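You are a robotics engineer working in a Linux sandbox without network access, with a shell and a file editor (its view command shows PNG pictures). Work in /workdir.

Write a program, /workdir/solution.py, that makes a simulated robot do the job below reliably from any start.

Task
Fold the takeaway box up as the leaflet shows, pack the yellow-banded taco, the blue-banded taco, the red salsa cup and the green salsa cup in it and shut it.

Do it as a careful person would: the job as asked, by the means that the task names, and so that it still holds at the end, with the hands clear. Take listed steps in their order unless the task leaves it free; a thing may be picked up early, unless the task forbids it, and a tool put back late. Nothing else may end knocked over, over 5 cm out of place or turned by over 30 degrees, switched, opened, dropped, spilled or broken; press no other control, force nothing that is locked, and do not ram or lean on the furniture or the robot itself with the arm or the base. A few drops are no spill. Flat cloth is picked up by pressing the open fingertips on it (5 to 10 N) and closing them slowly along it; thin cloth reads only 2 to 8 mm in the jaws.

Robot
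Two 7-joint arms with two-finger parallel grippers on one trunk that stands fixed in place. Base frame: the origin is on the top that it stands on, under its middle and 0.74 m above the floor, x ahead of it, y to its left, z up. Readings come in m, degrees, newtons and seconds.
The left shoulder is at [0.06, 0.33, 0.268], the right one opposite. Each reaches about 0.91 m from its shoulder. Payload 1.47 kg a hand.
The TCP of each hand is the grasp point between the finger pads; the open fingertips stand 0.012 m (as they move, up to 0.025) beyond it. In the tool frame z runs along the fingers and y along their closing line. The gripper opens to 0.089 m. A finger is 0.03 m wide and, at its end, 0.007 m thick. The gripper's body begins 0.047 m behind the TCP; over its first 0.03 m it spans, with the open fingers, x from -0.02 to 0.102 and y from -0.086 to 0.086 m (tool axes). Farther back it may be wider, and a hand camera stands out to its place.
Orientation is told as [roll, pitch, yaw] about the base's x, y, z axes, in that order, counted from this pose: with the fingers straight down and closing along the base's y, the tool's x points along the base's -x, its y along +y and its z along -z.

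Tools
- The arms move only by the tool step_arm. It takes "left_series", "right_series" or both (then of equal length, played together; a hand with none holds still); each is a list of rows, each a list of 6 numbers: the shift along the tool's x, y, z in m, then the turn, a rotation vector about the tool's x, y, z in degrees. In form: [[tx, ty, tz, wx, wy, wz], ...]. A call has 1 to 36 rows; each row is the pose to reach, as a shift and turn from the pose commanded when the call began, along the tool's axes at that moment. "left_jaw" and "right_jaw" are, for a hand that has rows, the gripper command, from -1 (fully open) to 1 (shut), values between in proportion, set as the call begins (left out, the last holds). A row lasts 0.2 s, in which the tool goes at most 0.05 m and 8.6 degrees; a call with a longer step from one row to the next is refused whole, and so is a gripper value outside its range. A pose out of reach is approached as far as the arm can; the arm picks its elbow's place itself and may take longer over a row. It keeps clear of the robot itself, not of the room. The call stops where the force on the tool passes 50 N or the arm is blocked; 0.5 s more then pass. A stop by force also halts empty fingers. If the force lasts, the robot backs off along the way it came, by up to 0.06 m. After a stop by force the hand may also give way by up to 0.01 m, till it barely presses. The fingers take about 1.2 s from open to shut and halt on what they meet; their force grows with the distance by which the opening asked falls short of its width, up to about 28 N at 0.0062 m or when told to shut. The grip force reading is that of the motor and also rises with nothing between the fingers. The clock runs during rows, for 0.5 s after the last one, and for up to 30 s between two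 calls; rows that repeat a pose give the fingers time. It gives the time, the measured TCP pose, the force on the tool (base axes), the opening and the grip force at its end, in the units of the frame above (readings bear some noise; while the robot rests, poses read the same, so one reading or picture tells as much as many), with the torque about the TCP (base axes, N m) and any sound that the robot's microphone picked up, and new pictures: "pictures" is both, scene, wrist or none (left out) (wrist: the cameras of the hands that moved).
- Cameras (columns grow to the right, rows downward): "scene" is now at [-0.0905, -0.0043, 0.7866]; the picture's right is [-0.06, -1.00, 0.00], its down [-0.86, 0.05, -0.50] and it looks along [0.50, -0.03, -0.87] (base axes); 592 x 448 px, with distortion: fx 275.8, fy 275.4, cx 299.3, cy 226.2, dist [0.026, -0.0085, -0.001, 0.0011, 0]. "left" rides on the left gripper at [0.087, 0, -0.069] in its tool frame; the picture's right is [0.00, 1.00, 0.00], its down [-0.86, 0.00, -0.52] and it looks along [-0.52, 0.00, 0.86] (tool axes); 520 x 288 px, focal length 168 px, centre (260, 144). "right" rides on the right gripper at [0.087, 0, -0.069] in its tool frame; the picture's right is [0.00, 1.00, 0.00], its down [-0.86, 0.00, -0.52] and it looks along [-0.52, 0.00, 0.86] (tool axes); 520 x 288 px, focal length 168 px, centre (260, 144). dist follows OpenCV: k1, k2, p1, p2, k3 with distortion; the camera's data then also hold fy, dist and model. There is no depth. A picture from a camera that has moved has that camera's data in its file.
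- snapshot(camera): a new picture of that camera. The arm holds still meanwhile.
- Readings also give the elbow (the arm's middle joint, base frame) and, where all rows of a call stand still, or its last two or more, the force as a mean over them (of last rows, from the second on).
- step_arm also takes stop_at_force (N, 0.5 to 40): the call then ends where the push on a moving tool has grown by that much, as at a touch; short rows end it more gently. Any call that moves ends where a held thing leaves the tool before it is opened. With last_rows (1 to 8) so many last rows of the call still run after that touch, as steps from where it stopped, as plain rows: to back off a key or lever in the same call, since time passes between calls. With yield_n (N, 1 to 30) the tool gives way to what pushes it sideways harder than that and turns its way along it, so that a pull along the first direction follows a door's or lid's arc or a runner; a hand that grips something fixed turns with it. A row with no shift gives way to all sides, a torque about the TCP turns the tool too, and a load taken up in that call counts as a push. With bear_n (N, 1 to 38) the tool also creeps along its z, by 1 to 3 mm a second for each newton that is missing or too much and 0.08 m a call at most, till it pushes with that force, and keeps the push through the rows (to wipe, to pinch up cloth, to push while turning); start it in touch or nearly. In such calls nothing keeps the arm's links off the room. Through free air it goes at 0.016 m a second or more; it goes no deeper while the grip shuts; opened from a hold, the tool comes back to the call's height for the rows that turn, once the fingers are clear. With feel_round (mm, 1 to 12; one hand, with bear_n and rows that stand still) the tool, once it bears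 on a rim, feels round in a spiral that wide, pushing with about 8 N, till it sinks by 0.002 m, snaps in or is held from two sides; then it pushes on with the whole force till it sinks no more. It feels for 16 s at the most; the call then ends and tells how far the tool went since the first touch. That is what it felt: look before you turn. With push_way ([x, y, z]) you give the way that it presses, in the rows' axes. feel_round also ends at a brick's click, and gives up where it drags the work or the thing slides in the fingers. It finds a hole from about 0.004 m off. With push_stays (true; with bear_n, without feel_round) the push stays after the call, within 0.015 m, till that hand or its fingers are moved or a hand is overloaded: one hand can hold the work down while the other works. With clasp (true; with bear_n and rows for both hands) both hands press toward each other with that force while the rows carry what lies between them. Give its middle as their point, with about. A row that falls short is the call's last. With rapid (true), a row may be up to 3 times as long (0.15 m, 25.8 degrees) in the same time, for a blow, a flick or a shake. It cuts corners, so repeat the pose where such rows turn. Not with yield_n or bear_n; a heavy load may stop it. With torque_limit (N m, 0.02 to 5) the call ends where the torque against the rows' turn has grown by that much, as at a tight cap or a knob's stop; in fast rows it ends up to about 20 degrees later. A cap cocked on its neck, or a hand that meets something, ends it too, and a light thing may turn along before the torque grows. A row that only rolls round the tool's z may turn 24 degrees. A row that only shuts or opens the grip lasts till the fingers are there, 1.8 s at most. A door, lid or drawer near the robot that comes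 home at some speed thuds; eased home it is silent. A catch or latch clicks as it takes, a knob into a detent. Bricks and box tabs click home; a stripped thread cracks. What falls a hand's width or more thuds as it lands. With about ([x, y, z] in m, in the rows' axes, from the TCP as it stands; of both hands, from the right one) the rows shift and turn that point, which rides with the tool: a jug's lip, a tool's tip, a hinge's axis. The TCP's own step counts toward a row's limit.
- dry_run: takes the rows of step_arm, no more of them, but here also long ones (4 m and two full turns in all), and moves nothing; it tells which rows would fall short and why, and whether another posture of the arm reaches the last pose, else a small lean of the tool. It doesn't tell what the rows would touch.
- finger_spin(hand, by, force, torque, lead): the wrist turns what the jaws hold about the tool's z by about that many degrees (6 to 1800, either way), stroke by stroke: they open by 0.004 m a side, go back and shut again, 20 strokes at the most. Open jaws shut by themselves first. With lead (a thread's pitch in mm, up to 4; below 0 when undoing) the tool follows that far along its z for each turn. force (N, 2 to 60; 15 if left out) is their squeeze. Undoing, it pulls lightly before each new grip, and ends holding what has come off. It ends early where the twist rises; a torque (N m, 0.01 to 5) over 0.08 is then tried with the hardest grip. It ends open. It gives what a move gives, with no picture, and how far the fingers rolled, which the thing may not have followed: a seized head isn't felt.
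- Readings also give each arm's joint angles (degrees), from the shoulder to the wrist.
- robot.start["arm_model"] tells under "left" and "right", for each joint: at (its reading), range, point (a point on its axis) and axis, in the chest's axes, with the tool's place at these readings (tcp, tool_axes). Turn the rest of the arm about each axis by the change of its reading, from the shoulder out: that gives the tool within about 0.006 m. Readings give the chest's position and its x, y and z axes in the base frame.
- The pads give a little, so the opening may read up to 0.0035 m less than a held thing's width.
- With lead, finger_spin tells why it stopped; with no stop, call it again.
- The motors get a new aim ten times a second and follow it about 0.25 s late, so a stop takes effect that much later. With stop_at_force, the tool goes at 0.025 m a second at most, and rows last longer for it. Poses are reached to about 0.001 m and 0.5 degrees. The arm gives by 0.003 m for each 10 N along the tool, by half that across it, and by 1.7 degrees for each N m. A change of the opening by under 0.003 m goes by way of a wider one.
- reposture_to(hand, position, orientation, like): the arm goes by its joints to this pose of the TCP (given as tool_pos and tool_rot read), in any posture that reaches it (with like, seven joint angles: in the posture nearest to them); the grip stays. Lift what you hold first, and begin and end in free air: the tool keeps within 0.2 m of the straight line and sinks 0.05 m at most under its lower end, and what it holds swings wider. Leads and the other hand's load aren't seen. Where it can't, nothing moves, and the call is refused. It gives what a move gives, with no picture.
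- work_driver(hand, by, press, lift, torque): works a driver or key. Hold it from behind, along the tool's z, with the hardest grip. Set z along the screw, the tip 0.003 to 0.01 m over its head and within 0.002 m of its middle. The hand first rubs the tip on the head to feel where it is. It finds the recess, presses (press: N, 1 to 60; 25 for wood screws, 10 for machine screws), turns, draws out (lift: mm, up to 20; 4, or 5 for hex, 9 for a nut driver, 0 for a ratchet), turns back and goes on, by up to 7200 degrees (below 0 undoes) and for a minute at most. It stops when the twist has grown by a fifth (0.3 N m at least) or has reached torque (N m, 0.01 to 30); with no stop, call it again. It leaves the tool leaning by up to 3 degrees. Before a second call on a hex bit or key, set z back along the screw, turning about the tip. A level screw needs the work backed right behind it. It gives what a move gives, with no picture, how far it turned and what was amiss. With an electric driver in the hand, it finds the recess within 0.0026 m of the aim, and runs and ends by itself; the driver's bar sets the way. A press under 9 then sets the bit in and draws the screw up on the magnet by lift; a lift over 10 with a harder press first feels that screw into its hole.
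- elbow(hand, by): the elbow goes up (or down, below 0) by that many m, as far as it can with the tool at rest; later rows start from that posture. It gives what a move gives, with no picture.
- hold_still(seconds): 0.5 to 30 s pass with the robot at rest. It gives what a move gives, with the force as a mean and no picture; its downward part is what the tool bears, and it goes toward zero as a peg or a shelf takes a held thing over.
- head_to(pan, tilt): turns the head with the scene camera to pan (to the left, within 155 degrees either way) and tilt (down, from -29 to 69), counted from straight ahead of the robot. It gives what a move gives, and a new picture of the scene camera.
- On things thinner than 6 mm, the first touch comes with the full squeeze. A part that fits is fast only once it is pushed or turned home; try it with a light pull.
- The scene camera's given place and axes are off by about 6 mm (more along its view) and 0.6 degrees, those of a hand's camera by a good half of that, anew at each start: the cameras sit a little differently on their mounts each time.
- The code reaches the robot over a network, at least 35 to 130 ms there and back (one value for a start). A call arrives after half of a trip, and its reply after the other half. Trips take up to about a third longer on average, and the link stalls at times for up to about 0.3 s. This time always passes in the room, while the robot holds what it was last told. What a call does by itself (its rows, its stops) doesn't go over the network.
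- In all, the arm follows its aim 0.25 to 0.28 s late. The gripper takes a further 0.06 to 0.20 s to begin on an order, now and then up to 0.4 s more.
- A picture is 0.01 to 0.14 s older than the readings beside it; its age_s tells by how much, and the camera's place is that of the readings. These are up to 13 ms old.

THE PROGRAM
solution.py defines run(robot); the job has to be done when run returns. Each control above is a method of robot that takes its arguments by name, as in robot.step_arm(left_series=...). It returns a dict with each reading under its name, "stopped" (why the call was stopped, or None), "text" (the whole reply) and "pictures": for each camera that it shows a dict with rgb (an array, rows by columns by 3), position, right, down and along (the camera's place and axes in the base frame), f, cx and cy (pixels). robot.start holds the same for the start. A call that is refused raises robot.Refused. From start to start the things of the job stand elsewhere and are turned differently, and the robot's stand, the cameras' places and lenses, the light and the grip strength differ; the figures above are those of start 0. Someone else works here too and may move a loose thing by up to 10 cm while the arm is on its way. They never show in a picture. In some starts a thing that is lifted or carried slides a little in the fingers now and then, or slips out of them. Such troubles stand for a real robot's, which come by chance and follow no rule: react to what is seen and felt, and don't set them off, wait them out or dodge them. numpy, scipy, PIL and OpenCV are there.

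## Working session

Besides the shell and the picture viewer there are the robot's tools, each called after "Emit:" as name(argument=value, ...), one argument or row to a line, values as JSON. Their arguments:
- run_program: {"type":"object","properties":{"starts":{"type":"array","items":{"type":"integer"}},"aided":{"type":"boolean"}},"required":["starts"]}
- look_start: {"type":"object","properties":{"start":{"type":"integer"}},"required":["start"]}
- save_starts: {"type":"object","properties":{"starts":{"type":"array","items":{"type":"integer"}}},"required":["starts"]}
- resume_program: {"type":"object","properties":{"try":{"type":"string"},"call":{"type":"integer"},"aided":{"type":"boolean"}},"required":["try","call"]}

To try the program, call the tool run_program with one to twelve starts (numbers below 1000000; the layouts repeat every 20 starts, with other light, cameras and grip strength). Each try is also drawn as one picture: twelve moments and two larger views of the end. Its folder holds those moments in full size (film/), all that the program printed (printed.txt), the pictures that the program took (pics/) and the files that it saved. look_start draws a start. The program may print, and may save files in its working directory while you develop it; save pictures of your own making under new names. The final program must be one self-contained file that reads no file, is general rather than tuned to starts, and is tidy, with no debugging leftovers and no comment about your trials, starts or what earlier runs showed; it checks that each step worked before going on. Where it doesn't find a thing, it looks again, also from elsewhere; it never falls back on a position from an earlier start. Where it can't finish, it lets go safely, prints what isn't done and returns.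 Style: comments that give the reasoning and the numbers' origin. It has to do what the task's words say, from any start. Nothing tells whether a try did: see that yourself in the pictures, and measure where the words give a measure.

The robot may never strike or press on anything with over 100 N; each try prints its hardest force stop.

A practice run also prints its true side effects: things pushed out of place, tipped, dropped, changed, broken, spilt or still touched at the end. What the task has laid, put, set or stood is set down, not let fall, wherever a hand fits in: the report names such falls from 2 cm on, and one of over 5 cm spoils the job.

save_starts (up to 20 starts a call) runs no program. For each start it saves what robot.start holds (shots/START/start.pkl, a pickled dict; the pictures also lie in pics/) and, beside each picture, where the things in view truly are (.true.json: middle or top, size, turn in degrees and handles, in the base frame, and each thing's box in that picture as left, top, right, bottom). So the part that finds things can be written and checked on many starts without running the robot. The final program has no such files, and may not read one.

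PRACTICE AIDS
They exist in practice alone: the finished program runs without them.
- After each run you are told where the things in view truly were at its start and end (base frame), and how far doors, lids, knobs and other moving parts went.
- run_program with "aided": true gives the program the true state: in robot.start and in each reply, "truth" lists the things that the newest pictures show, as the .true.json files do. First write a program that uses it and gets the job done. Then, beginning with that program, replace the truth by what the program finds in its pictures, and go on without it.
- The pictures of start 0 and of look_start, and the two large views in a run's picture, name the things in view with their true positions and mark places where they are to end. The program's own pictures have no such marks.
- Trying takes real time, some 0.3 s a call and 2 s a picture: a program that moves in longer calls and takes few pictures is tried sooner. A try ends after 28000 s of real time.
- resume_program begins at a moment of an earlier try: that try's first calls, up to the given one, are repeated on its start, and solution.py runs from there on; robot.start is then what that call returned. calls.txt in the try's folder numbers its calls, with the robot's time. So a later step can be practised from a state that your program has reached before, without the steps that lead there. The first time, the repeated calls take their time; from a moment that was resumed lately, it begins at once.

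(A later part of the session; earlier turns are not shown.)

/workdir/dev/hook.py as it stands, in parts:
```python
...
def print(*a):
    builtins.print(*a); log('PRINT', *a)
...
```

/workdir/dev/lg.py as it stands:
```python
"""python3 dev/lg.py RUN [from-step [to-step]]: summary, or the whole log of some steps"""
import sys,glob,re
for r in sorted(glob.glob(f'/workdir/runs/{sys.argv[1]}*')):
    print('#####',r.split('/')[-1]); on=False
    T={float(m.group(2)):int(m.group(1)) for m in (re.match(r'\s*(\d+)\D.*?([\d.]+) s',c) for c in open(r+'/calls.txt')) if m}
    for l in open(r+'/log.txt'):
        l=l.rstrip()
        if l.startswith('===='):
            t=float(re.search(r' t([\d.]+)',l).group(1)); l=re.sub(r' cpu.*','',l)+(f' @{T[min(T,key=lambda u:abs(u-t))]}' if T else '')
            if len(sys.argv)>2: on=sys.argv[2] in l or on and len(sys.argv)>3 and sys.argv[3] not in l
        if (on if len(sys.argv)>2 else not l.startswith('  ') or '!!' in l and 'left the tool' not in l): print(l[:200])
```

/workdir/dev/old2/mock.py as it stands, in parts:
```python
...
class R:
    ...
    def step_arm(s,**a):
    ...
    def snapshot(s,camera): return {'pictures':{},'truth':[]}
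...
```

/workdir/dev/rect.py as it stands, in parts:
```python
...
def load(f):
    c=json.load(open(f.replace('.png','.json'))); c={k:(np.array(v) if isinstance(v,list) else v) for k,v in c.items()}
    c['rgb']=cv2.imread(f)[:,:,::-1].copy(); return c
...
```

```bash
cd /workdir; python3 dev/lg.py 073_start14; python3 dev/lg.py 073_start10 "pack the blue" | head -30;  python3 dev/lg.py 073_start12 "pack the blue" | head -30; ls runs/073_start14 runs/073_start14/pics | head -40
```

```text
##### 073_start14
==== find the blank t0.0 @1
SURVEY t44.6 at[0.235,0.090,-11] err[-8.0,-13.0,1.9] fit0.00
FOOD yel? blu? red? gre? edge None
SURVEY t83.2 at[0.239,0.090,-13] err[-4.0,-13.0,-0.1] fit0.00
FOOD yel? blu? red? gre? edge None
SURVEY t121.8 at[0.239,0.090,-13] err[-4.0,-13.0,-0.1] fit0.00
FOOD yel? blu? red? gre? edge None
SURVEY t160.1 at[0.239,0.090,-13] err[-4.0,-13.0,-0.1] fit0.00
FOOD yel? blu? red? gre? edge None
PRINT Stopped, as four tries to find the blank have failed. Not done: find the blank; raise the front wall; crease the back wall; crease the right rim; crease the left rim; raise the back wall; fold t
END cpu17 real170
##### 073_start10
==== pack the blue-banded taco t759.8 @342
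  stand_by:3T t763 L[60,230,179] e[0,0,-1] F[0,0,0] w88.8 g0
   !! dry_run ["right hand would fall short: row 15, 16 (row 15: the arm would meet the robot's body; short by 0.005 m and 6.0 degrees; no clear posture reaches the last pose from here)"]
   !! dry_run ["right hand would fall short: row 15, 16 (row 15: the arm would meet the robot's body; short by 0.007 m and 10.0 degrees; no clear posture reaches the last pose from here)"]
   !! dry_run ["right hand would fall short: row 15, 16 (row 15: the arm would meet the robot's body; short by 0.004 m and 4.0 degrees; no clear posture reaches the last pose from here; it does with t
   !! dry_run ["right hand would fall short: row 16 (row 16: the arm would meet the robot's body; short by 0.088 m and 2.0 degrees; no clear posture reaches the last pose from here)"]
   !! dry_run ["right hand would fall short: row 14, 15 (row 14: the arm would meet the robot's body; short by 0.007 m and 8.0 degrees; no clear posture reaches the last pose from here)"]
   !! dry_run ["right hand would fall short: row 15, 16 (row 15: the arm would meet the robot's body; short by 0.006 m and 5.0 degrees; no clear posture reaches the last pose from here; it does with t
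   !! dry_run ["right hand would fall short: row 14, 15 (row 14: the arm would meet the robot's body; short by 0.008 m and 13.0 degrees; no clear posture reaches the last pose from here)"]
   !! dry_run ["right hand would fall short: row 15, 16 (row 15: the arm would meet the robot's body; short by 0.008 m and 14.0 degrees; no clear posture reaches the last pose from here)"]
PRINT While trying to pack the blue-banded taco: the blue-banded taco is out of reach.
  stand_by:3T t778 L[61,151,180] e[1,1,0] F[0,0,0] w88.8 g0
REVIEW t777.5 at[0.345,-0.001,0] err[1.9,0.4,0.0] fit0.92 front=91 back=84 LO=90 LR=89 LI=91 LFE=90 LBE=90 RO=90 RR=89 RI=91 RFE=90 RBE=90
FOOD yelIN[-4,-41,17]y-0t0 blu[2,1]y1 red[1,-1] gre[1,-1]
  stand_by:3T t781 L[60,232,179] e[0,2,-1] F[0,1,0] w88.8 g0
   !! dry_run ["right hand would fall short: row 15, 16 (row 15: the arm would meet the robot's body; short by 0.005 m and 6.0 degrees; no clear posture reaches the last pose from here)"]
   !! dry_run ["right hand would fall short: row 15, 16 (row 15: the arm would meet the robot's body; short by 0.008 m and 10.0 degrees; no clear posture reaches the last pose from here)"]
   !! dry_run ["right hand would fall short: row 15, 16 (row 15: the arm would meet the robot's body; short by 0.004 m and 4.0 degrees; no clear posture reaches the last pose from here; it does with t
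   !! dry_run ["right hand would fall short: row 16 (row 16: the arm would meet the robot's body; short by 0.092 m and 2.0 degrees; no clear posture reaches the last pose from here)"]
   !! dry_run ["right hand would fall short: row 15, 16 (row 15: the arm would meet the robot's body; short by 0.007 m and 7.0 degrees; no clear posture reaches the last pose from here)"]
   !! dry_run ["right hand would fall short: row 14, 15 (row 14: the arm would meet the robot's body; short by 0.006 m and 5.0 degrees; no clear posture reaches the last pose from here; it does with t
   !! dry_run ["right hand would fall short: row 15, 16 (row 15: the arm would meet the robot's body; short by 0.009 m and 13.0 degrees; no clear posture reaches the last pose from here)"]
   !! dry_run ["right hand would fall short: row 15, 16 (row 15: the arm would meet the robot's body; short by 0.008 m and 13.0 degrees; no clear posture reaches the last pose from here)"]
PRINT While trying to pack the blue-banded taco: the blue-banded taco is out of reach.
  stand_by:3T t796 L[59,150,180] e[-1,0,0] F[0,-1,0] w88.8 g0
REVIEW t795.8 at[0.345,-0.001,0] err[1.9,0.3,0.1] fit0.93 front=90 back=84 tuck=5/-0 LO=90 LR=89 LI=91 LFE=90 LBE=90 RO=90 RR=89 RI=91 RFE=90 RBE=90 RW=5/1
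FOOD yelIN[-4,-41,17]y-0t0 blu[2,1]y1 red[1,-1] gre[1,-1]
  stand_by:3T t800 L[60,231,179] e[0,1,-1] F[0,0,0] w88.8 g0
   !! dry_run ["right hand would fall short: row 15, 16 (row 15: the arm would meet the robot's body; short by 0.005 m and 6.0 degrees; no clear posture reaches the last pose from here)"]
##### 073_start12
==== pack the blue-banded taco t750.1 @340
  stand_by:3T t753 L[59,230,178] e[-1,0,-2] F[0,1,0] w88.4 g0
   !! dry_run ["right hand would fall short: row 12 (row 12: the arm would meet the robot's body; short by 0.056 m and 0.0 degrees; no clear posture reaches the last pose from here; it does with the t
   !! dry_run ["right hand would fall short: row 13 (row 13: the arm would meet the robot's body; short by 0.049 m and 0.0 degrees; no clear posture reaches the last pose from here; it does with the t
   !! dry_run ["right hand would fall short: row 13 (row 13: the arm would meet the robot's body; short by 0.08 m and 0.0 degrees; no clear posture reaches the last pose from here)"]
   !! dry_run ["right hand would fall short: row 13 (row 13: the arm would meet the robot's body; short by 0.045 m and 0.0 degrees; no clear posture reaches the last pose from here; it does with the t
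   !! dry_run ["right hand would fall short: row 13 (row 13: the arm would meet the robot's body; short by 0.058 m and 0.0 degrees; no clear posture reaches the last pose from here)"]
   !! dry_run ["right hand would fall short: row 12 (row 12: the arm would meet the robot's body; short by 0.055 m and 0.0 degrees; no clear posture reaches the last pose from here; it does with the t
   !! dry_run ["right hand would fall short: row 13 (row 13: the arm would meet the robot's body; short by 0.086 m and 1.0 degrees; no clear posture reaches the last pose from here)"]
   !! dry_run ["right hand would fall short: row 12 (row 12: the arm would meet the robot's body; short by 0.088 m and 2.0 degrees; no clear posture reaches the last pose from here)"]
PRINT While trying to pack the blue-banded taco: the blue-banded taco is out of reach.
  stand_by:3T t768 L[61,150,181] e[2,0,2] F[0,0,0] w88.4 g0
REVIEW t768.2 at[0.339,0.003,-0] err[-1.0,0.4,-0.1] fit0.98 front=89 back=84 LO=90 LR=89 LI=91 LFE=90 LBE=90 RO=90 RR=89 RI=91 RFE=90 RBE=90
FOOD yelIN[-2,-37,17]y0t0 blu[-1,3]y1 red[1,0] gre[1,0]
  stand_by:3T t772 L[58,232,179] e[-1,2,-1] F[0,0,0] w88.4 g0
   !! dry_run ["right hand would fall short: row 13 (row 13: the arm would meet the robot's body; short by 0.056 m and 0.0 degrees; no clear posture reaches the last pose from here; it does with the t
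   !! dry_run ["right hand would fall short: row 12 (row 12: the arm would meet the robot's body; short by 0.051 m and 0.0 degrees; no clear posture reaches the last pose from here; it does with the t
   !! dry_run ["right hand would fall short: row 13 (row 13: the arm would meet the robot's body; short by 0.081 m and 0.0 degrees; no clear posture reaches the last pose from here)"]
   !! dry_run ["right hand would fall short: row 12 (row 12: the arm would meet the robot's body; short by 0.046 m and 0.0 degrees; no clear posture reaches the last pose from here; it does with the t
   !! dry_run ["right hand would fall short: row 12 (row 12: the arm would meet the robot's body; short by 0.06 m and 0.0 degrees; no clear posture reaches the last pose from here)"]
   !! dry_run ["right hand would fall short: row 12 (row 12: the arm would meet the robot's body; short by 0.055 m and 0.0 degrees; no clear posture reaches the last pose from here)"]
   !! dry_run ["right hand would fall short: row 13 (row 13: the arm would meet the robot's body; short by 0.085 m and 2.0 degrees; no clear posture reaches the last pose from here)"]
   !! dry_run ["right hand would fall short: row 13 (row 13: the arm would meet the robot's body; short by 0.088 m and 1.0 degrees; no clear posture reaches the last pose from here)"]
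PRINT While trying to pack the blue-banded taco: the blue-banded taco is out of reach.
  stand_by:3T t787 L[60,149,180] e[0,-1,0] F[0,0,0] w88.4 g0
REVIEW t787.2 at[0.339,0.003,-0] err[-0.9,0.4,-0.2] fit0.97 front=89 back=84 LO=90 LR=89 LI=91 LFE=90 LBE=90 RO=90 RR=89 RI=91 RFE=90 RBE=90
FOOD yelIN[-2,-37,17]y0t0 blu[-1,3]y1 red[0,0] gre[2,0]
  stand_by:3T t792 L[60,228,180] e[0,-2,0] F[0,0,0] w88.4 g0
   !! dry_run ["right hand would fall short: row 12 (row 12: the arm would meet the robot's body; short by 0.056 m and 0.0 degrees; no clear posture reaches the last pose from here; it does with the t
runs/073_start14:
calls.txt
film
film.png
log.txt
looks.pkl
pics
printed.txt
solution.py
state.pkl

runs/073_start14/pics:
000_left.json
000_left.png
000_right.json
000_right.png
000_scene.json
000_scene.png
005_scene.json
005_scene.png
006_scene.json
006_scene.png
007_left.json
007_left.png
008_right.json
008_right.png
012_left.json
012_left.png
013_right.json
013_right.png
017_left.json
017_left.png
018_right.json
018_right.png
022_scene.json
022_scene.png
023_left.json
023_left.png
024_right.json
024_right.png
```

```bash
cd /workdir; cat dev/mont.py dev/vt.py dev/data.py; ls shots | head -50; sed -n 1,200p dev/old2/base.py | grep -n "class Kin" -A60
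```

```text
import sys
from PIL import Image, ImageDraw
def mont(files, out, cols=2, scale=1.0):
    ims=[Image.open(f).convert('RGB') for f in files]
    ims=[im.resize((int(im.width*scale),int(im.height*scale)),Image.LANCZOS) for im in ims]
    w=max(i.width for i in ims); h=max(i.height for i in ims)
    W=Image.new('RGB',(w*cols,h*((len(ims)+cols-1)//cols)))
    for i,im in enumerate(ims):
        ImageDraw.Draw(im).text((3,3),files[i].split('/')[-1],fill=(255,255,0)); W.paste(im,((i%cols)*w,(i//cols)*h))
    W.save(out)
if __name__=='__main__': mont(sys.argv[4:],sys.argv[1],int(sys.argv[2]),float(sys.argv[3]))
import sys,time; sys.path.insert(0,'/workdir/dev')
from data import *
for f in sorted(glob.glob('/workdir/src/[0-2]*.py')): exec(compile(open(f).read(),f,'exec'))
OLD={'front':'front','back':'back','lid':'lid','tuck':'tuck'}
for h,n in (('left','+'),('right','-')): OLD.update({k+n:f'{h} {v}' for k,v in {'fear':'front ear','bear':'back ear','outer':'outer','top':'rim','inner':'inner','wing':'wing'}.items()})
TN={'front wall':'front','back wall':'back','lid':'lid','tuck flap':'tuck'}
for t,h in (('right','left'),('left','right')): TN.update({f'{t} {k}':f'{h} {v}' for k,v in {'front ear':'front ear','back ear':'back ear','outer wall':'outer','wall top':'rim','inner wall':'inner','lid wing':'wing'}.items()})
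def true_card(truth,old):
    T={t['name'].replace('takeaway box ',''):t for t in truth}; c=Card(old); seen=set()
    if 'takeaway box' in T:
        t=T['takeaway box']; c['x'],c['y']=t['centre'][:2]; c['turn']=t['yaw']-90
        pv=[np.array(T[n]['pivot']) for n in ('right outer wall','left outer wall') if n in T]
        if len(pv)==2:
            d=pv[0]-pv[1]; e=math.degrees(math.atan2(-d[0],d[1]))
            if abs(e-c['turn'])<.7: c['turn']=(e+c['turn'])/2
    for n,t in T.items():
        if n in TN: c[TN[n]]=t['now']; seen.add(TN[n])
        if 'back ear' in n and 'back wall' not in T: s=1 if 'left' in n else -1; c['back']=math.degrees(math.atan2(t['axis'][2]*s,(c.axes.T@t['axis'])[0]*-s)); seen.add('back')
    return c,seen
def draw(v,card,marks=True):
    im=cv2.resize(v.picture['rgb'],None,fx=2,fy=2,interpolation=cv2.INTER_CUBIC)
    if marks:
        n,f,p,nm=outline_marks(v,card); o,s=find_edges(v,p,nm,3)
        for pp,oo,ss in zip(p,o,s): cv2.circle(im,tuple(np.round((pp*2+.5)*4).astype(int)),4,(0,0,255) if abs(oo)<1.5 else (255,0,0) if ss else (255,255,0),-1,shift=2)
    return im
def cams(): return {'left':Camera(.003,.3),'right':Camera(.003,.3),'scene':Camera(.006,.5)}
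import pickle,glob,json,os,numpy as np,cv2
def looks(run):
    """looks of a run with their pictures"""
    d=run if '/' in run else (f'/workdir/data/{run}' if os.path.exists(f'/workdir/data/{run}') else f'/workdir/runs/{run}')
    L=pickle.load(open(d+'/looks.pkl','rb')); J=[(f,json.load(open(f))) for f in sorted(glob.glob(d+'/pics/*.json')) if 'true' not in f]
    out=[]
    for l in L:
        if 'png' in l:
            for c in l['pics']: l['pics'][c]['rgb']=cv2.imdecode(l['png'][c],1)[:,:,::-1].copy()
            out.append(l); continue
        ok=True; num=None
        for c in ('left','right','scene'):
            if c not in l['pics']: continue
            p=l['pics'][c]
            m=[f for f,j in J if c in os.path.basename(f) and np.abs(np.array(j['position'])-p['position']).max()<6e-5 and abs(j.get('age_s',0)-p.get('age_s',0))<1e-3 and (num is None or os.path.basename(f)[:3]==num)]
            if not m: ok=False; break
            num=num or os.path.basename(m[0])[:3]
            p['rgb']=cv2.imread(m[0].replace('.json','.png'))[:,:,::-1].copy(); p['file']=m[0]
        if ok: out.append(l)
    return out
def sheet(ims,out,cols,scale=1):
    ims=[cv2.resize(i,None,fx=scale,fy=scale,interpolation=cv2.INTER_AREA if scale<1 else cv2.INTER_CUBIC) for i in ims]
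    h=max(i.shape[0] for i in ims); w=max(i.shape[1] for i in ims); S=np.zeros((h*((len(ims)+cols-1)//cols),w*cols,3),np.uint8)
    for k,i in enumerate(ims): S[k//cols*h:k//cols*h+i.shape[0],k%cols*w:k%cols*w+i.shape[1]]=i if i.ndim==3 else i[...,None]
    cv2.imwrite(out,S[:,:,::-1])
0
1
10
11
12
13
14
15
16
17
18
19
2
3
4
5
6
7
8
9
111:class Kin:
112-    def __init__(s, start, h):
113-        m=start['arm_model'][h]; C=np.array(start['chest axes']).T; c=np.array(start['chest position'])
114-        s.at=np.radians(m['at']); s.lo,s.hi=np.radians(m['range']).T
115-        s.pt=np.array(m['point'])@C.T+c; s.ax=np.array([unit(C@a) for a in m['axis']])
116-        s.tcp=C@m['tcp']+c; s.Rt=Rot.from_matrix(C@np.array(m['tool_axes']).T).as_matrix()
117-    def fk(s,q):
118-        R=np.eye(3); t=np.zeros(3); pts=[]; axs=[]
119-        steps=Rot.from_rotvec(s.ax*(q-s.at)[:,None]).as_matrix()
120-        for p,a,S in zip(s.pt,s.ax,steps):
121-            pts.append(R@p+t); axs.append(R@a); t=t+R@(p-S@p); R=R@S
122-        return R@s.tcp+t,R@s.Rt,np.array(pts),np.array(axs)
123-    def track(s,q,pose,pull=None,n=60):
124-        q=q.copy()
125-        for i in range(n):
126-            p,R,pts,axs=s.fk(q)
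127-            e=np.r_[pose[0]-p,.3*Rot.from_matrix(pose[1]@R.T).as_rotvec()]
128-            J=np.vstack([np.cross(axs,p-pts).T,.3*axs.T]); Ji=J.T@np.linalg.inv(J@J.T+1e-5*np.eye(6))
129-            d=Ji@e
130-            if pull is not None: d=d+.5*(np.eye(7)-Ji@J)@(pull-q)*np.array([1,1,1,1,1,1,1])
131-            m=np.abs(d).max(); q+=d*min(1,.2/max(m,1e-9))
132-            if m<1e-4: break
133-        return q
```

```bash
cd /workdir; python3 - <<'E'
from PIL import Image
import glob
fs=['006_scene','007_left','008_right','012_left','013_right','022_scene']
ims=[Image.open(f'runs/073_start14/pics/{f}.png').convert('RGB') for f in fs]
W=Image.new('RGB',(592+520*2,448*2))
W.paste(ims[0],(0,0));W.paste(ims[5],(0,448));W.paste(ims[1],(592,0));W.paste(ims[2],(1112,0));W.paste(ims[3],(592,448));W.paste(ims[4],(1112,448))
W.save('/tmp/a.png')
E
```

```text
(no output)
```

View /tmp/a.png

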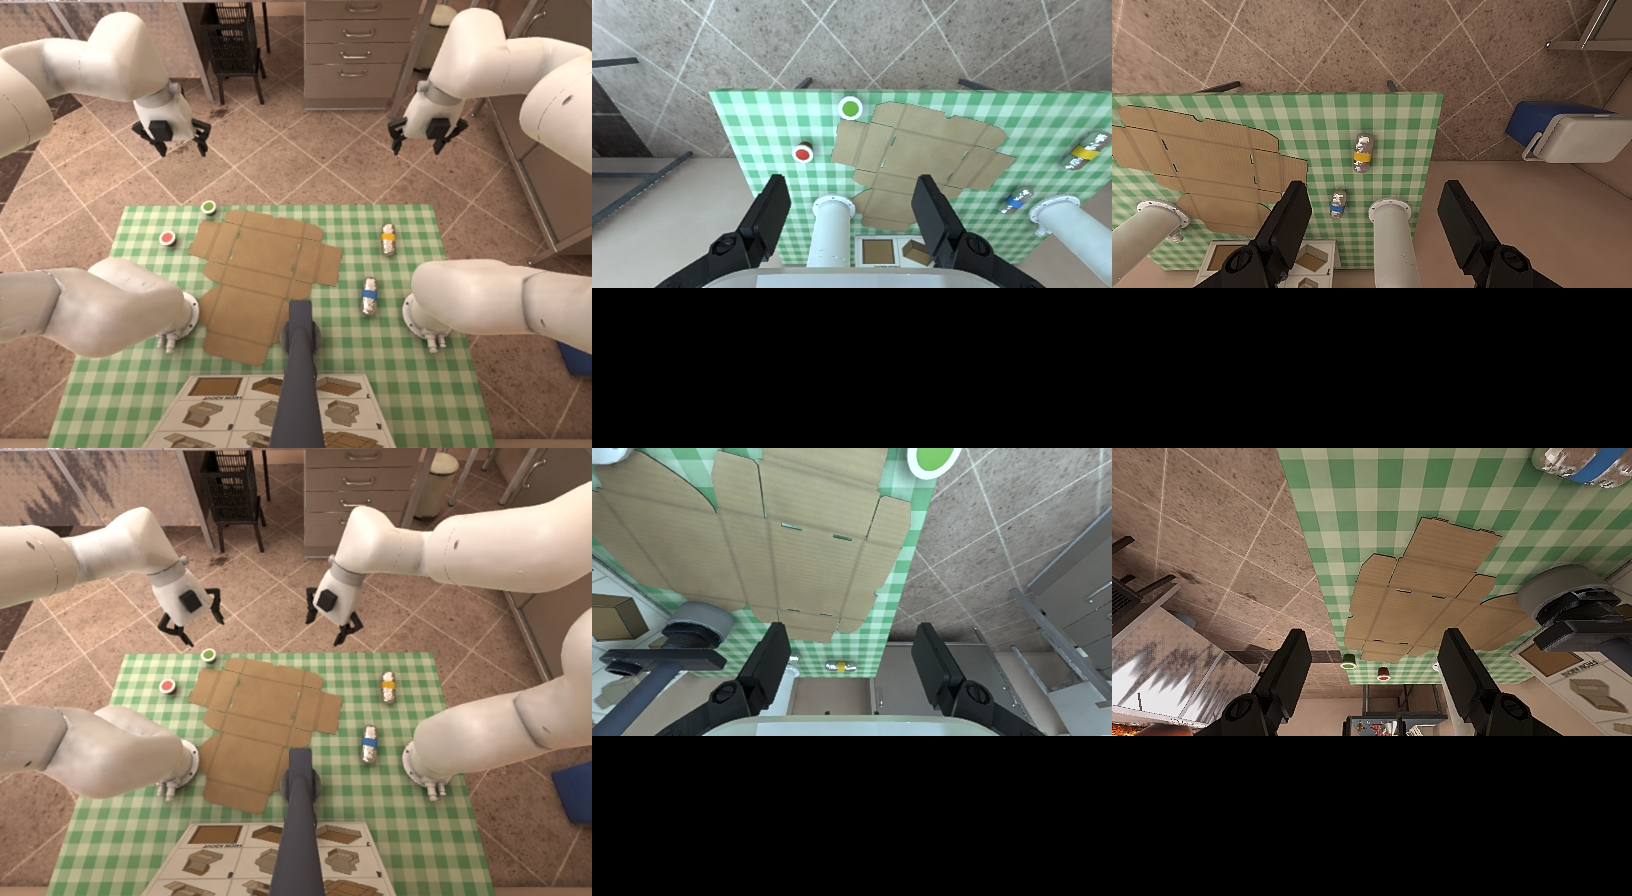

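```bash
cd /workdir; for r in runs/072_start17 runs/073_*; do echo $r; grep -E "^====.*pack|squeeze|PRINT" $r/log.txt | grep -v "squeeze:21" | awk '/====/{printf "\n  %s: ", $4; next} /PRINT/{printf " [UPSET] "; next} {n=NF; if ($1 ~ /squeeze:1[4-9]/) printf "(lift %s %s) ", $(n-1), $n; else printf "%s %s | ", $(n-1), $n}'; echo; done | cut -c1-260; cat runs/073_start9/printed.txt
```

```text
runs/072_start17

  yellow-banded: w38.1 g2 | w38.1 g4 | w38.1 g5 | (lift w38.1 g5) 
  blue-banded: w38.4 g2 | w38.3 g4 | w37.9 g6 | (lift w37.9 g5) 
  red: w45.0 g10 | w45.3 g11 | (lift w45.3 g11) 
  green: w44.4 g8 | w44.2 g10 | w44.0 g14 | (lift w44.0 g13)  [UPSET] 
runs/073_start0

  yellow-banded: w39.2 g6 | (lift w39.2 g6) 
  blue-banded: w39.5 g4 | w39.0 g8 | (lift w39.0 g7) 
  red: w44.7 g11 | (lift w44.7 g10) 
  green: w44.9 g11 | w44.7 g15 | (lift w44.7 g15)  [UPSET] 
runs/073_start10

  yellow-banded: w38.4 g2 | w37.8 g4 | w37.5 g8 | (lift w37.5 g8) 
  blue-banded:  [UPSET]  [UPSET]  [UPSET]  [UPSET]  [UPSET] 
runs/073_start11
 [UPSET]  [UPSET] 
  yellow-banded: w88.4 g0 | w38.4 g1 | w38.4 g1 | w37.6 g4 | w37.7 g5 | w37.1 g7 | (lift w37.1 g7) 
  blue-banded: w38.5 g2 | w37.9 g4 | w37.6 g8 | (lift w37.6 g8) 
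  red: w44.9 g11 | w44.9 g13 | (lift w44.9 g14)  [UPSET]  [UPSET]  [UPSET]  [UPSET]  [UPSET] 
runs/073_start12

  yellow-banded: w88.4 g0 | w37.4 g0 | w37.4 g0 | w37.2 g1 | w36.5 g7 | (lift w36.5 g7) 
  blue-banded:  [UPSET]  [UPSET]  [UPSET]  [UPSET]  [UPSET] 
runs/073_start14
 [UPSET] 
runs/073_start19

  yellow-banded: w38.6 g2 | w37.9 g4 | w38.2 g5 | w37.6 g8 | (lift w37.6 g8) 
  blue-banded: w38.4 g2 | w38.0 g4 | w37.7 g7 | (lift w37.7 g7) 
  red: w45.4 g11 | w45.4 g14 | (lift w45.4 g14)  [UPSET] w44.5 g10 | w45.0 g14 | (lift w45.0 g14) 
  green: w44.9 g8 | w44.5 g14 | (lift w44.5 g13)  [UPSET]  [UPSET] 
runs/073_start2

  yellow-banded: w38.2 g2 | w38.1 g4 | w37.7 g7 | (lift w37.7 g7) 
  blue-banded: w38.4 g2 | w38.2 g4 | w37.6 g7 | (lift w37.6 g8) 
  red: w45.1 g11 | w45.1 g14 | (lift w45.1 g13) 
  green: w44.2 g8 | w44.5 g14 | (lift w44.5 g13)  [UPSET] 
runs/073_start5

  yellow-banded: w38.2 g2 | w38.2 g4 | w37.8 g7 | (lift w37.8 g7) 
  blue-banded: w39.4 g3 | w39.1 g5 | w39.0 g7 | (lift w37.9 g6) 
  red: w45.3 g11 | w45.3 g14 | (lift w45.3 g13) 
  green:  [UPSET]  [UPSET]  [UPSET]  [UPSET]  [UPSET] 
runs/073_start6
 [UPSET]  [UPSET]  [UPSET]  [UPSET]  [UPSET] 
runs/073_start7

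  yellow-banded: w38.1 g2 | w37.9 g5 | (lift w37.9 g6) 
  blue-banded: w88.9 g0 | w38.1 g1 | w38.1 g1 | w37.1 g3 | w36.9 g6 | (lift w36.9 g7) 
  red: w44.3 g9 | w44.6 g13 | (lift w44.6 g13) 
  green: w45.1 g10 | w44.4 g14 | (lift w44.4 g13)  [UPSET] 
runs/073_start8
 [UPSET] 
  yellow-banded: w88.8 g0 | w38.5 g2 | w38.5 g2 | w37.7 g5 | w37.6 g7 | (lift w37.6 g8) 
  blue-banded: w38.6 g1 | w38.1 g4 | w38.0 g7 | (lift w38.0 g7) 
  red: w44.4 g8 | w44.6 g13 | (lift w44.6 g14) 
  green: w45.4 g11 | w45.2 g14 | (lift w45.2 g13)  [UPSET] 
runs/073_start9

  yellow-banded: w38.3 g2 | w38.3 g4 | w37.6 g8 | (lift w37.6 g9) 
  blue-banded: w88.8 g0 | w37.5 g0 | w37.5 g0 | w36.5 g0 | w35.6 g2 |  [UPSET] w37.7 g0 | w35.8 g0 |  [UPSET] w37.5 g0 | w36.1 g0 | w88.8 g0 | w34.6 g0 | w34.6 g0 |  [UPSET] w38.0 g0 | w36.3 g0 | w34.7 g0 |  [UPSET]  [UPSET] 
While trying to pack the blue-banded taco: the blue-banded taco is not between the fingers.
While trying to pack the blue-banded taco: the blue-banded taco is not between the fingers.
While trying to pack the blue-banded taco: the blue-banded taco is not between the fingers.
While trying to pack the blue-banded taco: the blue-banded taco is not between the fingers.
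Stopped, as four tries to pack the blue-banded taco have failed. Not done: pack the blue-banded taco; make room for the cups; pack the red salsa cup; pack the green salsa cup; fold the left wing in; fold the right wing in; crease the flap; shut the lid.
```

```bash
cd /workdir; ls runs/073_start9/pics | tail -60 | grep png | tr '\n' ' '; sed -n 337,356p runs/073_start9/calls.txt | cut -c1-200; python3 - <<'E'
import json,glob
for s in range(20):
    T={}
    for f in glob.glob(f'/workdir/shots/{s}/pics/*.true.json'):
        j=json.load(open(f)); j=j if isinstance(j,list) else j.get('things',j)
        for t in j: T[t['name']]=t
    print(s,[ (n[:3],[round(v,3) for v in T[n]['centre'][:2]],T[n].get('yaw')) for n in T if 'taco' in n or 'cup' in n or n=='takeaway box'])
print([ (n,T[n]) for n in T if 'taco' in n or 'cup' in n])
E
```

```text
342_left.png 343_right.png 347_right.png 349_right.png 360_right.png 361_scene.png 368_right.png 372_scene.png 373_left.png 374_right.png 378_right.png 380_right.png 398_scene.png 399_left.png 400_right.png 404_right.png 406_right.png 416_scene.png 417_left.png 418_right.png 422_right.png 424_right.png 441_scene.png 442_left.png 443_right.png 447_right.png 449_right.png 461_scene.png 462_left.png 463_right.png 337 726.6 s reposture_to
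338 726.7 s snapshot
339 726.8 s snapshot
340 726.9 s snapshot
341 729.7 s step_arm
342 731.5 s dry_run
343 738.1 s step_arm
344 738.2 s snapshot
345 740.0 s step_arm
346 740.0 s snapshot
347 741.0 s step_arm
348 743.2 s step_arm
349 745.6 s step_arm
350 746.4 s step_arm
351 747.2 s step_arm
352 748.6 s step_arm
353 750.5 s step_arm
354 752.1 s step_arm
355 754.1 s step_arm
356 756.1 s step_arm
0 [('tak', [0.277, 0.038], 80.0), ('yel', [0.093, -0.197], 5.0), ('blu', [0.212, -0.279], 111.0), ('red', [0.233, 0.344], 48.0), ('gre', [0.306, 0.318], -81.0)]
1 [('tak', [0.256, 0.061], 109.0), ('yel', [0.146, -0.191], 112.0), ('blu', [0.301, -0.331], 68.0), ('gre', [0.336, 0.418], 117.0)]
2 [('tak', [0.255, -0.086], 79.0), ('yel', [0.343, -0.319], -39.0), ('blu', [0.219, -0.377], -79.0), ('red', [0.098, 0.193], -146.0), ('gre', [0.19, 0.233], 37.0)]
3 [('tak', [0.226, 0.087], 87.0), ('yel', [0.222, -0.231], -47.0), ('blu', [0.277, -0.345], 19.0), ('red', [0.364, 0.384], -133.0)]
4 [('tak', [0.273, 0.063], 92.0), ('yel', [0.268, -0.254], -49.0), ('blu', [0.151, -0.193], -50.0), ('red', [0.314, 0.408], -126.0)]
5 [('tak', [0.25, 0.051], 86.0), ('yel', [0.077, -0.144], 110.0), ('blu', [0.208, -0.247], -72.0), ('red', [0.276, 0.365], 160.0), ('gre', [0.314, 0.476], 38.0)]
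6 [('tak', [0.182, -0.067], 120.0), ('yel', [0.23, -0.381], -167.0), ('blu', [0.112, -0.494], -22.0), ('red', [0.284, 0.193], 54.0), ('gre', [0.2, 0.218], 139.0)]
7 [('tak', [0.276, 0.055], 64.0), ('yel', [0.079, -0.192], 58.0), ('blu', [0.269, -0.307], -139.0), ('red', [0.346, 0.324], 79.0), ('gre', [0.202, 0.375], -73.0)]
8 [('tak', [0.259, 0.098], 115.0), ('yel', [0.043, -0.164], 147.0), ('blu', [0.303, -0.311], -159.0), ('red', [0.329, 0.368], 52.0)]
9 [('tak', [0.252, 0.03], 53.0), ('yel', [0.269, -0.341], 116.0), ('blu', [0.076, -0.187], 151.0), ('red', [0.239, 0.415], 137.0), ('gre', [0.327, 0.348], 154.0)]
10 [('tak', [0.244, 0.046], 65.0), ('yel', [0.276, -0.335], -30.0), ('blu', [0.053, -0.225], 156.0), ('red', [0.191, 0.285], 161.0), ('gre', [0.244, 0.399], -3.0)]
11 [('tak', [0.169, -0.104], 73.0), ('yel', [0.245, -0.364], 169.0), ('blu', [0.057, -0.479], -73.0), ('red', [0.13, 0.202], -150.0), ('gre', [0.203, 0.212], 7.0)]
12 [('tak', [0.235, 0.066], 106.0), ('yel', [0.319, -0.336], -53.0), ('blu', [0.158, -0.267], 101.0), ('red', [0.341, 0.288], -14.0), ('gre', [0.27, 0.352], 97.0)]
13 [('tak', [0.248, 0.02], 87.0), ('yel', [0.28, -0.264], 170.0), ('blu', [0.095, -0.182], 42.0), ('red', [0.234, 0.329], -84.0), ('gre', [0.302, 0.304], -5.0)]
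14 [('tak', [0.243, 0.103], 77.0), ('yel', [0.276, -0.258], -8.0), ('blu', [0.108, -0.184], -12.0), ('red', [0.276, 0.387], 95.0), ('gre', [0.381, 0.282], -160.0)]
15 [('tak', [0.2, -0.049], 82.0), ('yel', [0.205, -0.375], -159.0), ('blu', [0.168, -0.497], 57.0), ('red', [0.025, 0.221], -139.0), ('gre', [0.247, 0.258], 175.0)]
16 [('tak', [0.25, 0.114], 85.0), ('yel', [0.079, -0.167], -168.0), ('blu', [0.235, -0.32], -82.0), ('red', [0.338, 0.374], -73.0)]
17 [('tak', [0.251, 0.046], 106.0), ('yel', [0.274, -0.207], -153.0), ('blu', [0.325, -0.338], -36.0), ('red', [0.304, 0.354], 84.0), ('gre', [0.215, 0.402], 51.0)]
18 [('tak', [0.251, 0.105], 89.0), ('yel', [0.309, -0.213], -87.0), ('blu', [0.225, -0.248], 106.0), ('red', [0.261, 0.39], -143.0), ('gre', [0.165, 0.451], -120.0)]
19 [('tak', [0.209, -0.059], 123.0), ('yel', [0.221, -0.34], 117.0), ('blu', [0.318, -0.328], -92.0), ('red', [0.244, 0.24], 18.0), ('gre', [0.213, 0.369], -107.0)]
[('yellow-banded taco', {'name': 'yellow-banded taco', 'centre': [0.221, -0.34, 0.014], 'size': [0.104, 0.039, 0.028], 'yaw': 117.0, 'tilt': 0, 'foot_top_z': [0.0, 0.028], 'box': [0, 0, 15, 14]}), ('blue-banded taco', {'name': 'blue-banded taco', 'centre': [0.318, -0.328, 0.014], 'size': [0.104, 0.039, 0.028], 'yaw': -92.0, 'tilt': 0, 'foot_top_z': [0.0, 0.028], 'box': [5, 46, 73, 70]}), ('red salsa cup', {'name': 'red salsa cup', 'centre': [0.244, 0.24, 0.015], 'size': [0.046, 0.044, 0.03], 'yaw': 18.0, 'tilt': 0, 'foot_top_z': [0.0, 0.03], 'box': [339, 0, 373, 23]}), ('green salsa cup', {'name': 'green salsa cup', 'centre': [0.213, 0.369, 0.015], 'size': [0.046, 0.044, 0.03], 'yaw': -107.0, 'tilt': 0, 'foot_top_z': [0.0, 0.03]})]
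```

```bash
cd /workdir; P=runs/073_start9/pics; python3 dev/mont.py /tmp/a.png 3 1.2 $P/347_right.png $P/349_right.png $P/378_right.png $P/380_right.png $P/424_right.png $P/449_right.png; grep -n "stopped\|heard\|crack" runs/073_start9/log.txt | tail; python3 - <<'E'
import json
for n in (347,349,378,380,424,449):
    j=json.load(open(f'/workdir/runs/073_start9/pics/{n}_right.json')); print(j['position'],j['along'],j['right'])
E
```

```text
205:   !! step_arm ['heard: click, click']
238:   !! step_arm ['heard: click, click']
276:   !! step_arm ["stopped in row 2 (right hand): the force on the tool changed by as much as was asked; the commanded pose now lies on the row's line, as far along as the tool got"]
294:   !! step_arm ['stopped in row 5 (right hand): the held thing left the tool; the commanded pose is now the measured one']
338:   !! step_arm ['stopped in row 5 (right hand): the held thing left the tool; the commanded pose is now the measured one']
[0.3214, -0.4302, 0.17] [-0.3632, 0.5764, -0.732] [-0.8478, -0.5302, 0.0033]
[0.3149, -0.434, 0.1142] [-0.2988, 0.6126, -0.7317] [-0.8989, -0.4382, 0.0002]
[-0.0292, -0.1317, 0.1421] [0.7662, -0.391, -0.5101] [0.4546, 0.8907, 0.0003]
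[-0.0251, -0.1307, 0.0875] [0.7579, -0.4026, -0.5133] [0.4674, 0.884, -0.0032]
[-0.0326, -0.1272, 0.0884] [0.7637, -0.3869, -0.5167] [0.4511, 0.8924, -0.0016]
[-0.0323, -0.1279, 0.0872] [0.7726, -0.378, -0.5102] [0.4376, 0.8992, -0.0034]
```

View /tmp/a.png

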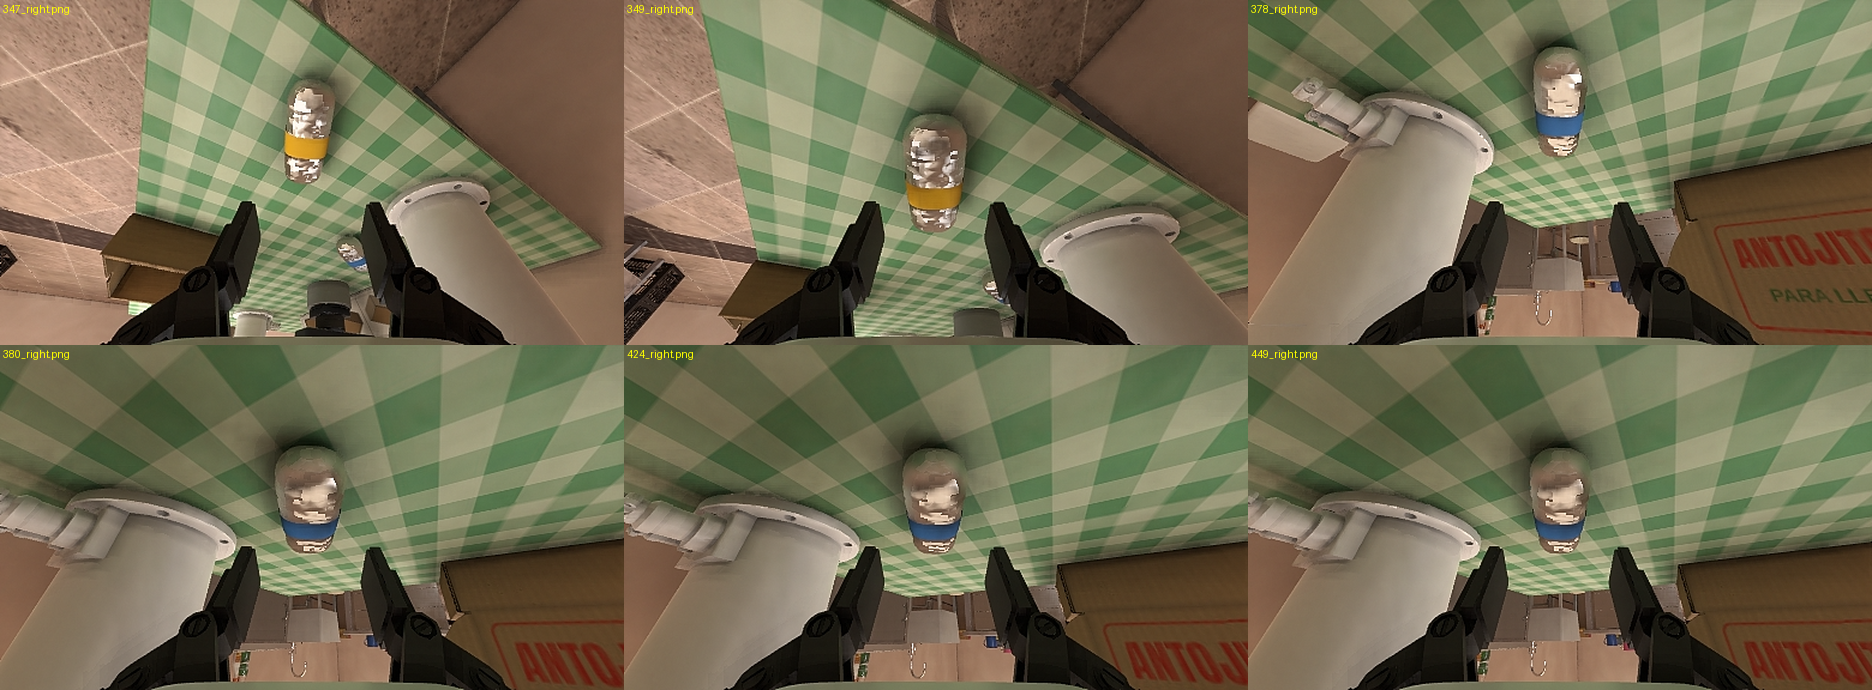

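```bash
cd /workdir; cat > dev/data.py <<'E'
import pickle,glob,json,os,numpy as np,cv2
def stream(f):
    out=[]
    with open(f,'rb') as fh:
        while True:
            try: out.append(pickle.load(fh))
            except EOFError: return out
def looks(run,pics=True):
    """looks of a run with their pictures"""
    d=run if '/' in run else f'/workdir/runs/{run}'
    L=stream(d+'/looks.pkl')
    if not pics: return L
    J=[(f,json.load(open(f))) for f in sorted(glob.glob(d+'/pics/*.json')) if 'true' not in f]
    out=[]; used=set()
    for l in L:
        ok=True
        for c,p in l['pics'].items():
            m=[f for f,j in J if c in os.path.basename(f) and f not in used and np.abs(np.array(j['position'])-p['position']).max()<6e-5 and abs(j.get('age_s',0)-p.get('age_s',0))<1e-3]
            if not m: ok=False; break
            used.add(m[0]); p['file']=m[0].replace('.json','.png')
        if ok: out.append(l)
    return out
def rgb(p):
    return dict(p,rgb=cv2.imread(p['file'])[:,:,::-1].copy())
def sheet(ims,out,cols,scale=1):
    ims=[cv2.resize(i,None,fx=scale,fy=scale,interpolation=cv2.INTER_AREA if scale<1 else cv2.INTER_CUBIC) for i in ims]
    h=max(i.shape[0] for i in ims); w=max(i.shape[1] for i in ims); S=np.zeros((h*((len(ims)+cols-1)//cols),w*cols,3),np.uint8)
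    for k,i in enumerate(ims): S[k//cols*h:k//cols*h+i.shape[0],k%cols*w:k%cols*w+i.shape[1]]=i if i.ndim==3 else i[...,None]
    cv2.imwrite(out,S[:,:,::-1])
E
python3 - <<'E'
import sys; sys.path.insert(0,'dev')
from data import *
for r in ['073_start9','073_start12','073_start7','073_start8','073_start11','073_start0','073_start2','073_start19','073_start5']:
    last={}
    for l in looks(r,False):
        for t in l['truth']:
            if 'taco' in t['name']:
                k=(tuple(t['size']),t['tilt'])
                if last.get(t['name'])!=k: print(r,l['t'],t['name'][:4],k,{a:b for a,b in t.items() if a not in('name','size','tilt','box')})
                last[t['name']]=k
E
grep -n -i "squeez\|crush\|ask" dev/old2/*.py | head -20; du -sh runs data; df -h /workdir | tail -1
```

```text
073_start9 13.7 yell ((0.104, 0.039, 0.028), 0) {'centre': [0.269, -0.341, 0.014], 'yaw': 116.0, 'foot_top_z': [0.0, 0.028]}
073_start9 13.7 blue ((0.104, 0.039, 0.028), 0) {'centre': [0.076, -0.187, 0.014], 'yaw': 151.0, 'foot_top_z': [0.0, 0.028]}
073_start12 13.7 yell ((0.104, 0.039, 0.028), 0) {'centre': [0.319, -0.336, 0.014], 'yaw': -53.0, 'foot_top_z': [0.0, 0.028]}
073_start12 13.7 blue ((0.104, 0.039, 0.028), 0) {'centre': [0.158, -0.267, 0.014], 'yaw': 101.0, 'foot_top_z': [0.0, 0.028]}
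073_start7 14.4 yell ((0.104, 0.039, 0.028), 0) {'centre': [0.079, -0.192, 0.014], 'yaw': 58.0, 'foot_top_z': [0.0, 0.028]}
073_start7 14.4 blue ((0.104, 0.039, 0.028), 0) {'centre': [0.269, -0.307, 0.014], 'yaw': -139.0, 'foot_top_z': [0.0, 0.028]}
073_start8 14.1 yell ((0.104, 0.039, 0.028), 0) {'centre': [0.043, -0.164, 0.014], 'yaw': 147.0, 'foot_top_z': [0.0, 0.028]}
073_start8 14.1 blue ((0.104, 0.039, 0.028), 0) {'centre': [0.303, -0.311, 0.014], 'yaw': -159.0, 'foot_top_z': [0.0, 0.028]}
073_start11 14.0 yell ((0.104, 0.039, 0.028), 0) {'centre': [0.245, -0.364, 0.014], 'yaw': 169.0, 'foot_top_z': [0.0, 0.028]}
073_start11 14.0 blue ((0.104, 0.039, 0.028), 0) {'centre': [0.057, -0.479, 0.014], 'yaw': -73.0, 'foot_top_z': [0.0, 0.028]}
073_start0 14.7 yell ((0.104, 0.039, 0.028), 0) {'centre': [0.093, -0.197, 0.014], 'yaw': 5.0, 'foot_top_z': [0.0, 0.028]}
073_start0 14.7 blue ((0.104, 0.039, 0.028), 0) {'centre': [0.212, -0.279, 0.014], 'yaw': 111.0, 'foot_top_z': [0.0, 0.028]}
073_start0 728.1 yell ((0.104, 0.039, 0.028), 1) {'centre': [0.338, -0.038, 0.096], 'yaw': 1.0, 'foot_top_z': [0.081, 0.11]}
073_start0 738.7 yell ((0.104, 0.039, 0.028), 0) {'centre': [0.338, -0.04, 0.017], 'yaw': 1.0, 'foot_top_z': [0.003, 0.031]}
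073_start0 772.2 blue ((0.104, 0.039, 0.028), 2) {'centre': [0.341, 0.015, 0.098], 'yaw': -179.0, 'foot_top_z': [0.083, 0.112]}
073_start0 784.0 blue ((0.104, 0.039, 0.028), 0) {'centre': [0.34, 0.013, 0.017], 'yaw': -179.0, 'foot_top_z': [0.003, 0.031]}
073_start2 14.5 yell ((0.104, 0.039, 0.028), 0) {'centre': [0.343, -0.319, 0.014], 'yaw': -39.0, 'foot_top_z': [0.0, 0.028]}
073_start2 14.5 blue ((0.104, 0.039, 0.028), 0) {'centre': [0.219, -0.377, 0.014], 'yaw': -79.0, 'foot_top_z': [0.0, 0.028]}
073_start19 14.8 yell ((0.104, 0.039, 0.028), 0) {'centre': [0.221, -0.34, 0.014], 'yaw': 117.0, 'foot_top_z': [0.0, 0.028]}
073_start19 14.8 blue ((0.104, 0.039, 0.028), 0) {'centre': [0.318, -0.328, 0.014], 'yaw': -92.0, 'foot_top_z': [0.0, 0.028]}
073_start5 15.1 yell ((0.104, 0.039, 0.028), 0) {'centre': [0.077, -0.144, 0.014], 'yaw': 110.0, 'foot_top_z': [0.0, 0.028]}
073_start5 15.1 blue ((0.104, 0.039, 0.028), 0) {'centre': [0.208, -0.247, 0.014], 'yaw': -72.0, 'foot_top_z': [0.0, 0.028]}
073_start5 800.3 blue ((0.104, 0.039, 0.028), 6) {'centre': [0.334, 0.044, 0.094], 'yaw': 179.0, 'foot_top_z': [0.078, 0.11]}
073_start5 811.4 blue ((0.104, 0.039, 0.028), 0) {'centre': [0.335, 0.045, 0.017], 'yaw': 178.0, 'foot_top_z': [0.003, 0.031]}
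dev/old2/food.py:38:    go([lifted(p,.05),p],v=.03,hold=1); ask=w-.0012; want=7 if taco else 14
dev/old2/food.py:40:        go(p,**W(h,ask),hold=4,laden=True); F=b.last[h+'_grasp_force']; log('ask',ask,b.last[h+'_width'],F)
dev/old2/food.py:45:        go(p,**W(h,w+.009),hold=2); ask-=min((want-F)/3500,.0015 if taco else .003)
dev/old2/solution_aided.py:435:    go([lifted(p,.05),p],v=.03,hold=1); ask=w-.0012; want=7 if taco else 14
dev/old2/solution_aided.py:437:        go(p,**W(h,ask),hold=4,laden=True); F=b.last[h+'_grasp_force']; log('ask',ask,b.last[h+'_width'],F)
dev/old2/solution_aided.py:442:        go(p,**W(h,w+.009),hold=2); ask-=min((want-F)/3500,.0015 if taco else .003)
811M	runs
160M	data
/dev/vda        252G  2.7G   79G   4% /
```

```bash
cd /workdir; cat > solution.py <<'E'
def run(robot):
    def jaw(w): return 1-2*w/0.089
    z=0
    for w0,w1 in [(0.089,0.0378)]*3+[(0.089,0.030)]*3+[(0.089,0.034),(0.089,0.042),(0.063,0.0378),(0.063,0.0378),(0.048,0.0378),(0.043,0.0378)]:
        robot.step_arm(right_series=[[0]*6]*3,right_jaw=jaw(w0))
        z=0.002 if z<=0 else -0.002
        r=robot.step_arm(right_series=[[0,0,z,0,0,0]],right_jaw=jaw(w1)); t0=r['t']; o=[(0,r['right_width'],r['right_grasp_force'])]
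        for i in range(7):
            r=robot.dry_run(right_series=[[0]*6])
            if 'right_width' not in r: r=robot.snapshot(camera='right')
            o.append((r['t']-t0,r['right_width'],r['right_grasp_force']))
        print(w0,w1,' '.join(f'{t:.1f}:{w*1000:.1f}/{g:.0f}' for t,w,g in o))
E
```

```text
(no output)
```

Emit:
run_program(
  starts=[9],
)

```text
start 9: the program crashed; ended at 3 s after 4 calls; force stops 0; side effects: none; picture: runs/074_start9/film.png
truly, at the start (base frame, m): takeaway box middle [0.252, 0.03, 0.002], turned 53.0 degrees; yellow-banded taco middle [0.269, -0.341, 0.014], turned 116.0 degrees; takeaway box inside top [0.248, 0.032, 0.003], turned 53.0 degrees; blue-banded taco middle [0.076, -0.187, 0.014], turned 151.0 degrees; red salsa cup middle [0.239, 0.415, 0.015], turned 137.0 degrees; green salsa cup middle [0.327, 0.348, 0.015], turned 154.0 degrees; takeaway box front wall middle [0.326, -0.026, 0.002], turned to 0.0 degrees (shut 90.0, open 0.0); takeaway box right front ear middle [0.399, 0.074, 0.002], turned to -0.0 degrees (shut 90.0, open 0.0); takeaway box right inner wall middle [0.367, 0.183, 0.002], turned to 0.0 degrees (shut 90.0, open 0.0); takeaway box left front ear middle [0.251, -0.124, 0.002], turned to -0.0 degrees (shut 90.0, open 0.0); takeaway box right wall top middle [0.348, 0.158, 0.002], turned to 0.0 degrees (shut 90.0, open 0.0); takeaway box right outer wall middle [0.328, 0.132, 0.002], turned to 0.0 degrees (shut 90.0, open 0.0); takeaway box right back ear middle [0.252, 0.184, 0.002], turned to 0.0 degrees (shut 90.0, open 0.0); takeaway box right lid wing middle [0.168, 0.228, 0.002], turned to 0.0 degrees (shut 90.0, open 0.0); takeaway box left outer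 wall middle [0.175, -0.072, 0.002], turned to 0.0 degrees (shut 90.0, open 0.0); takeaway box left wall top middle [0.156, -0.098, 0.002], turned to 0.0 degrees (shut 90.0, open 0.0)
truly, at the end (base frame, m): takeaway box middle [0.252, 0.03, 0.002], turned 53.0 degrees; yellow-banded taco middle [0.269, -0.341, 0.014], turned 116.0 degrees; takeaway box inside top [0.248, 0.032, 0.003], turned 53.0 degrees; blue-banded taco middle [0.076, -0.187, 0.014], turned 151.0 degrees; red salsa cup middle [0.239, 0.415, 0.015], turned 137.0 degrees; green salsa cup middle [0.327, 0.348, 0.015], turned 154.0 degrees; takeaway box front wall middle [0.326, -0.026, 0.002], turned to 0.0 degrees (shut 90.0, open 0.0); takeaway box right front ear middle [0.399, 0.074, 0.002], turned to -0.0 degrees (shut 90.0, open 0.0); takeaway box right inner wall middle [0.367, 0.183, 0.002], turned to 0.0 degrees (shut 90.0, open 0.0); takeaway box left front ear middle [0.251, -0.124, 0.002], turned to -0.0 degrees (shut 90.0, open 0.0); takeaway box right wall top middle [0.348, 0.158, 0.002], turned to 0.0 degrees (shut 90.0, open 0.0); takeaway box right outer wall middle [0.328, 0.132, 0.002], turned to 0.0 degrees (shut 90.0, open 0.0); takeaway box right back ear middle [0.252, 0.184, 0.002], turned to 0.0 degrees (shut 90.0, open 0.0); takeaway box right lid wing middle [0.168, 0.228, 0.002], turned to 0.0 degrees (shut 90.0, open 0.0); takeaway box left outer wall middle [0.175, -0.072, 0.002], turned to 0.0 degrees (shut 90.0, open 0.0); takeaway box left wall top middle [0.156, -0.098, 0.002], turned to 0.0 degrees (shut 90.0, open 0.0)
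truly, parts that move: takeaway box front wall turns from 90 (shut) to 0 (open) degrees: 0 at the start, 0 to 0 on the way, 0 at the end; takeaway box right front ear turns from 90 (shut) to 0 (open) degrees: -0 at the start, -0 to -0 on the way, -0 at the end; takeaway box right inner wall turns from 90 (shut) to 0 (open) degrees: 0 at the start, 0 to 0 on the way, 0 at the end; takeaway box left front ear turns from 90 (shut) to 0 (open) degrees: -0 at the start, -0 to -0 on the way, -0 at the end; takeaway box right wall top turns from 90 (shut) to 0 (open) degrees: 0 at the start, 0 to 0 on the way, 0 at the end; takeaway box right outer wall turns from 90 (shut) to 0 (open) degrees: 0 at the start, 0 to 0 on the way, 0 at the end; takeaway box right back ear turns from 90 (shut) to 0 (open) degrees: 0 at the start, 0 to 0 on the way, 0 at the end; takeaway box right lid wing turns from 90 (shut) to 0 (open) degrees: 0 at the start, 0 to 0 on the way, 0 at the end
Traceback (most recent call last):
  File "solution.py", line 11, in run
    o.append((r['t']-t0,r['right_width'],r['right_grasp_force']))
              ~^^^^^
KeyError: 't'
```

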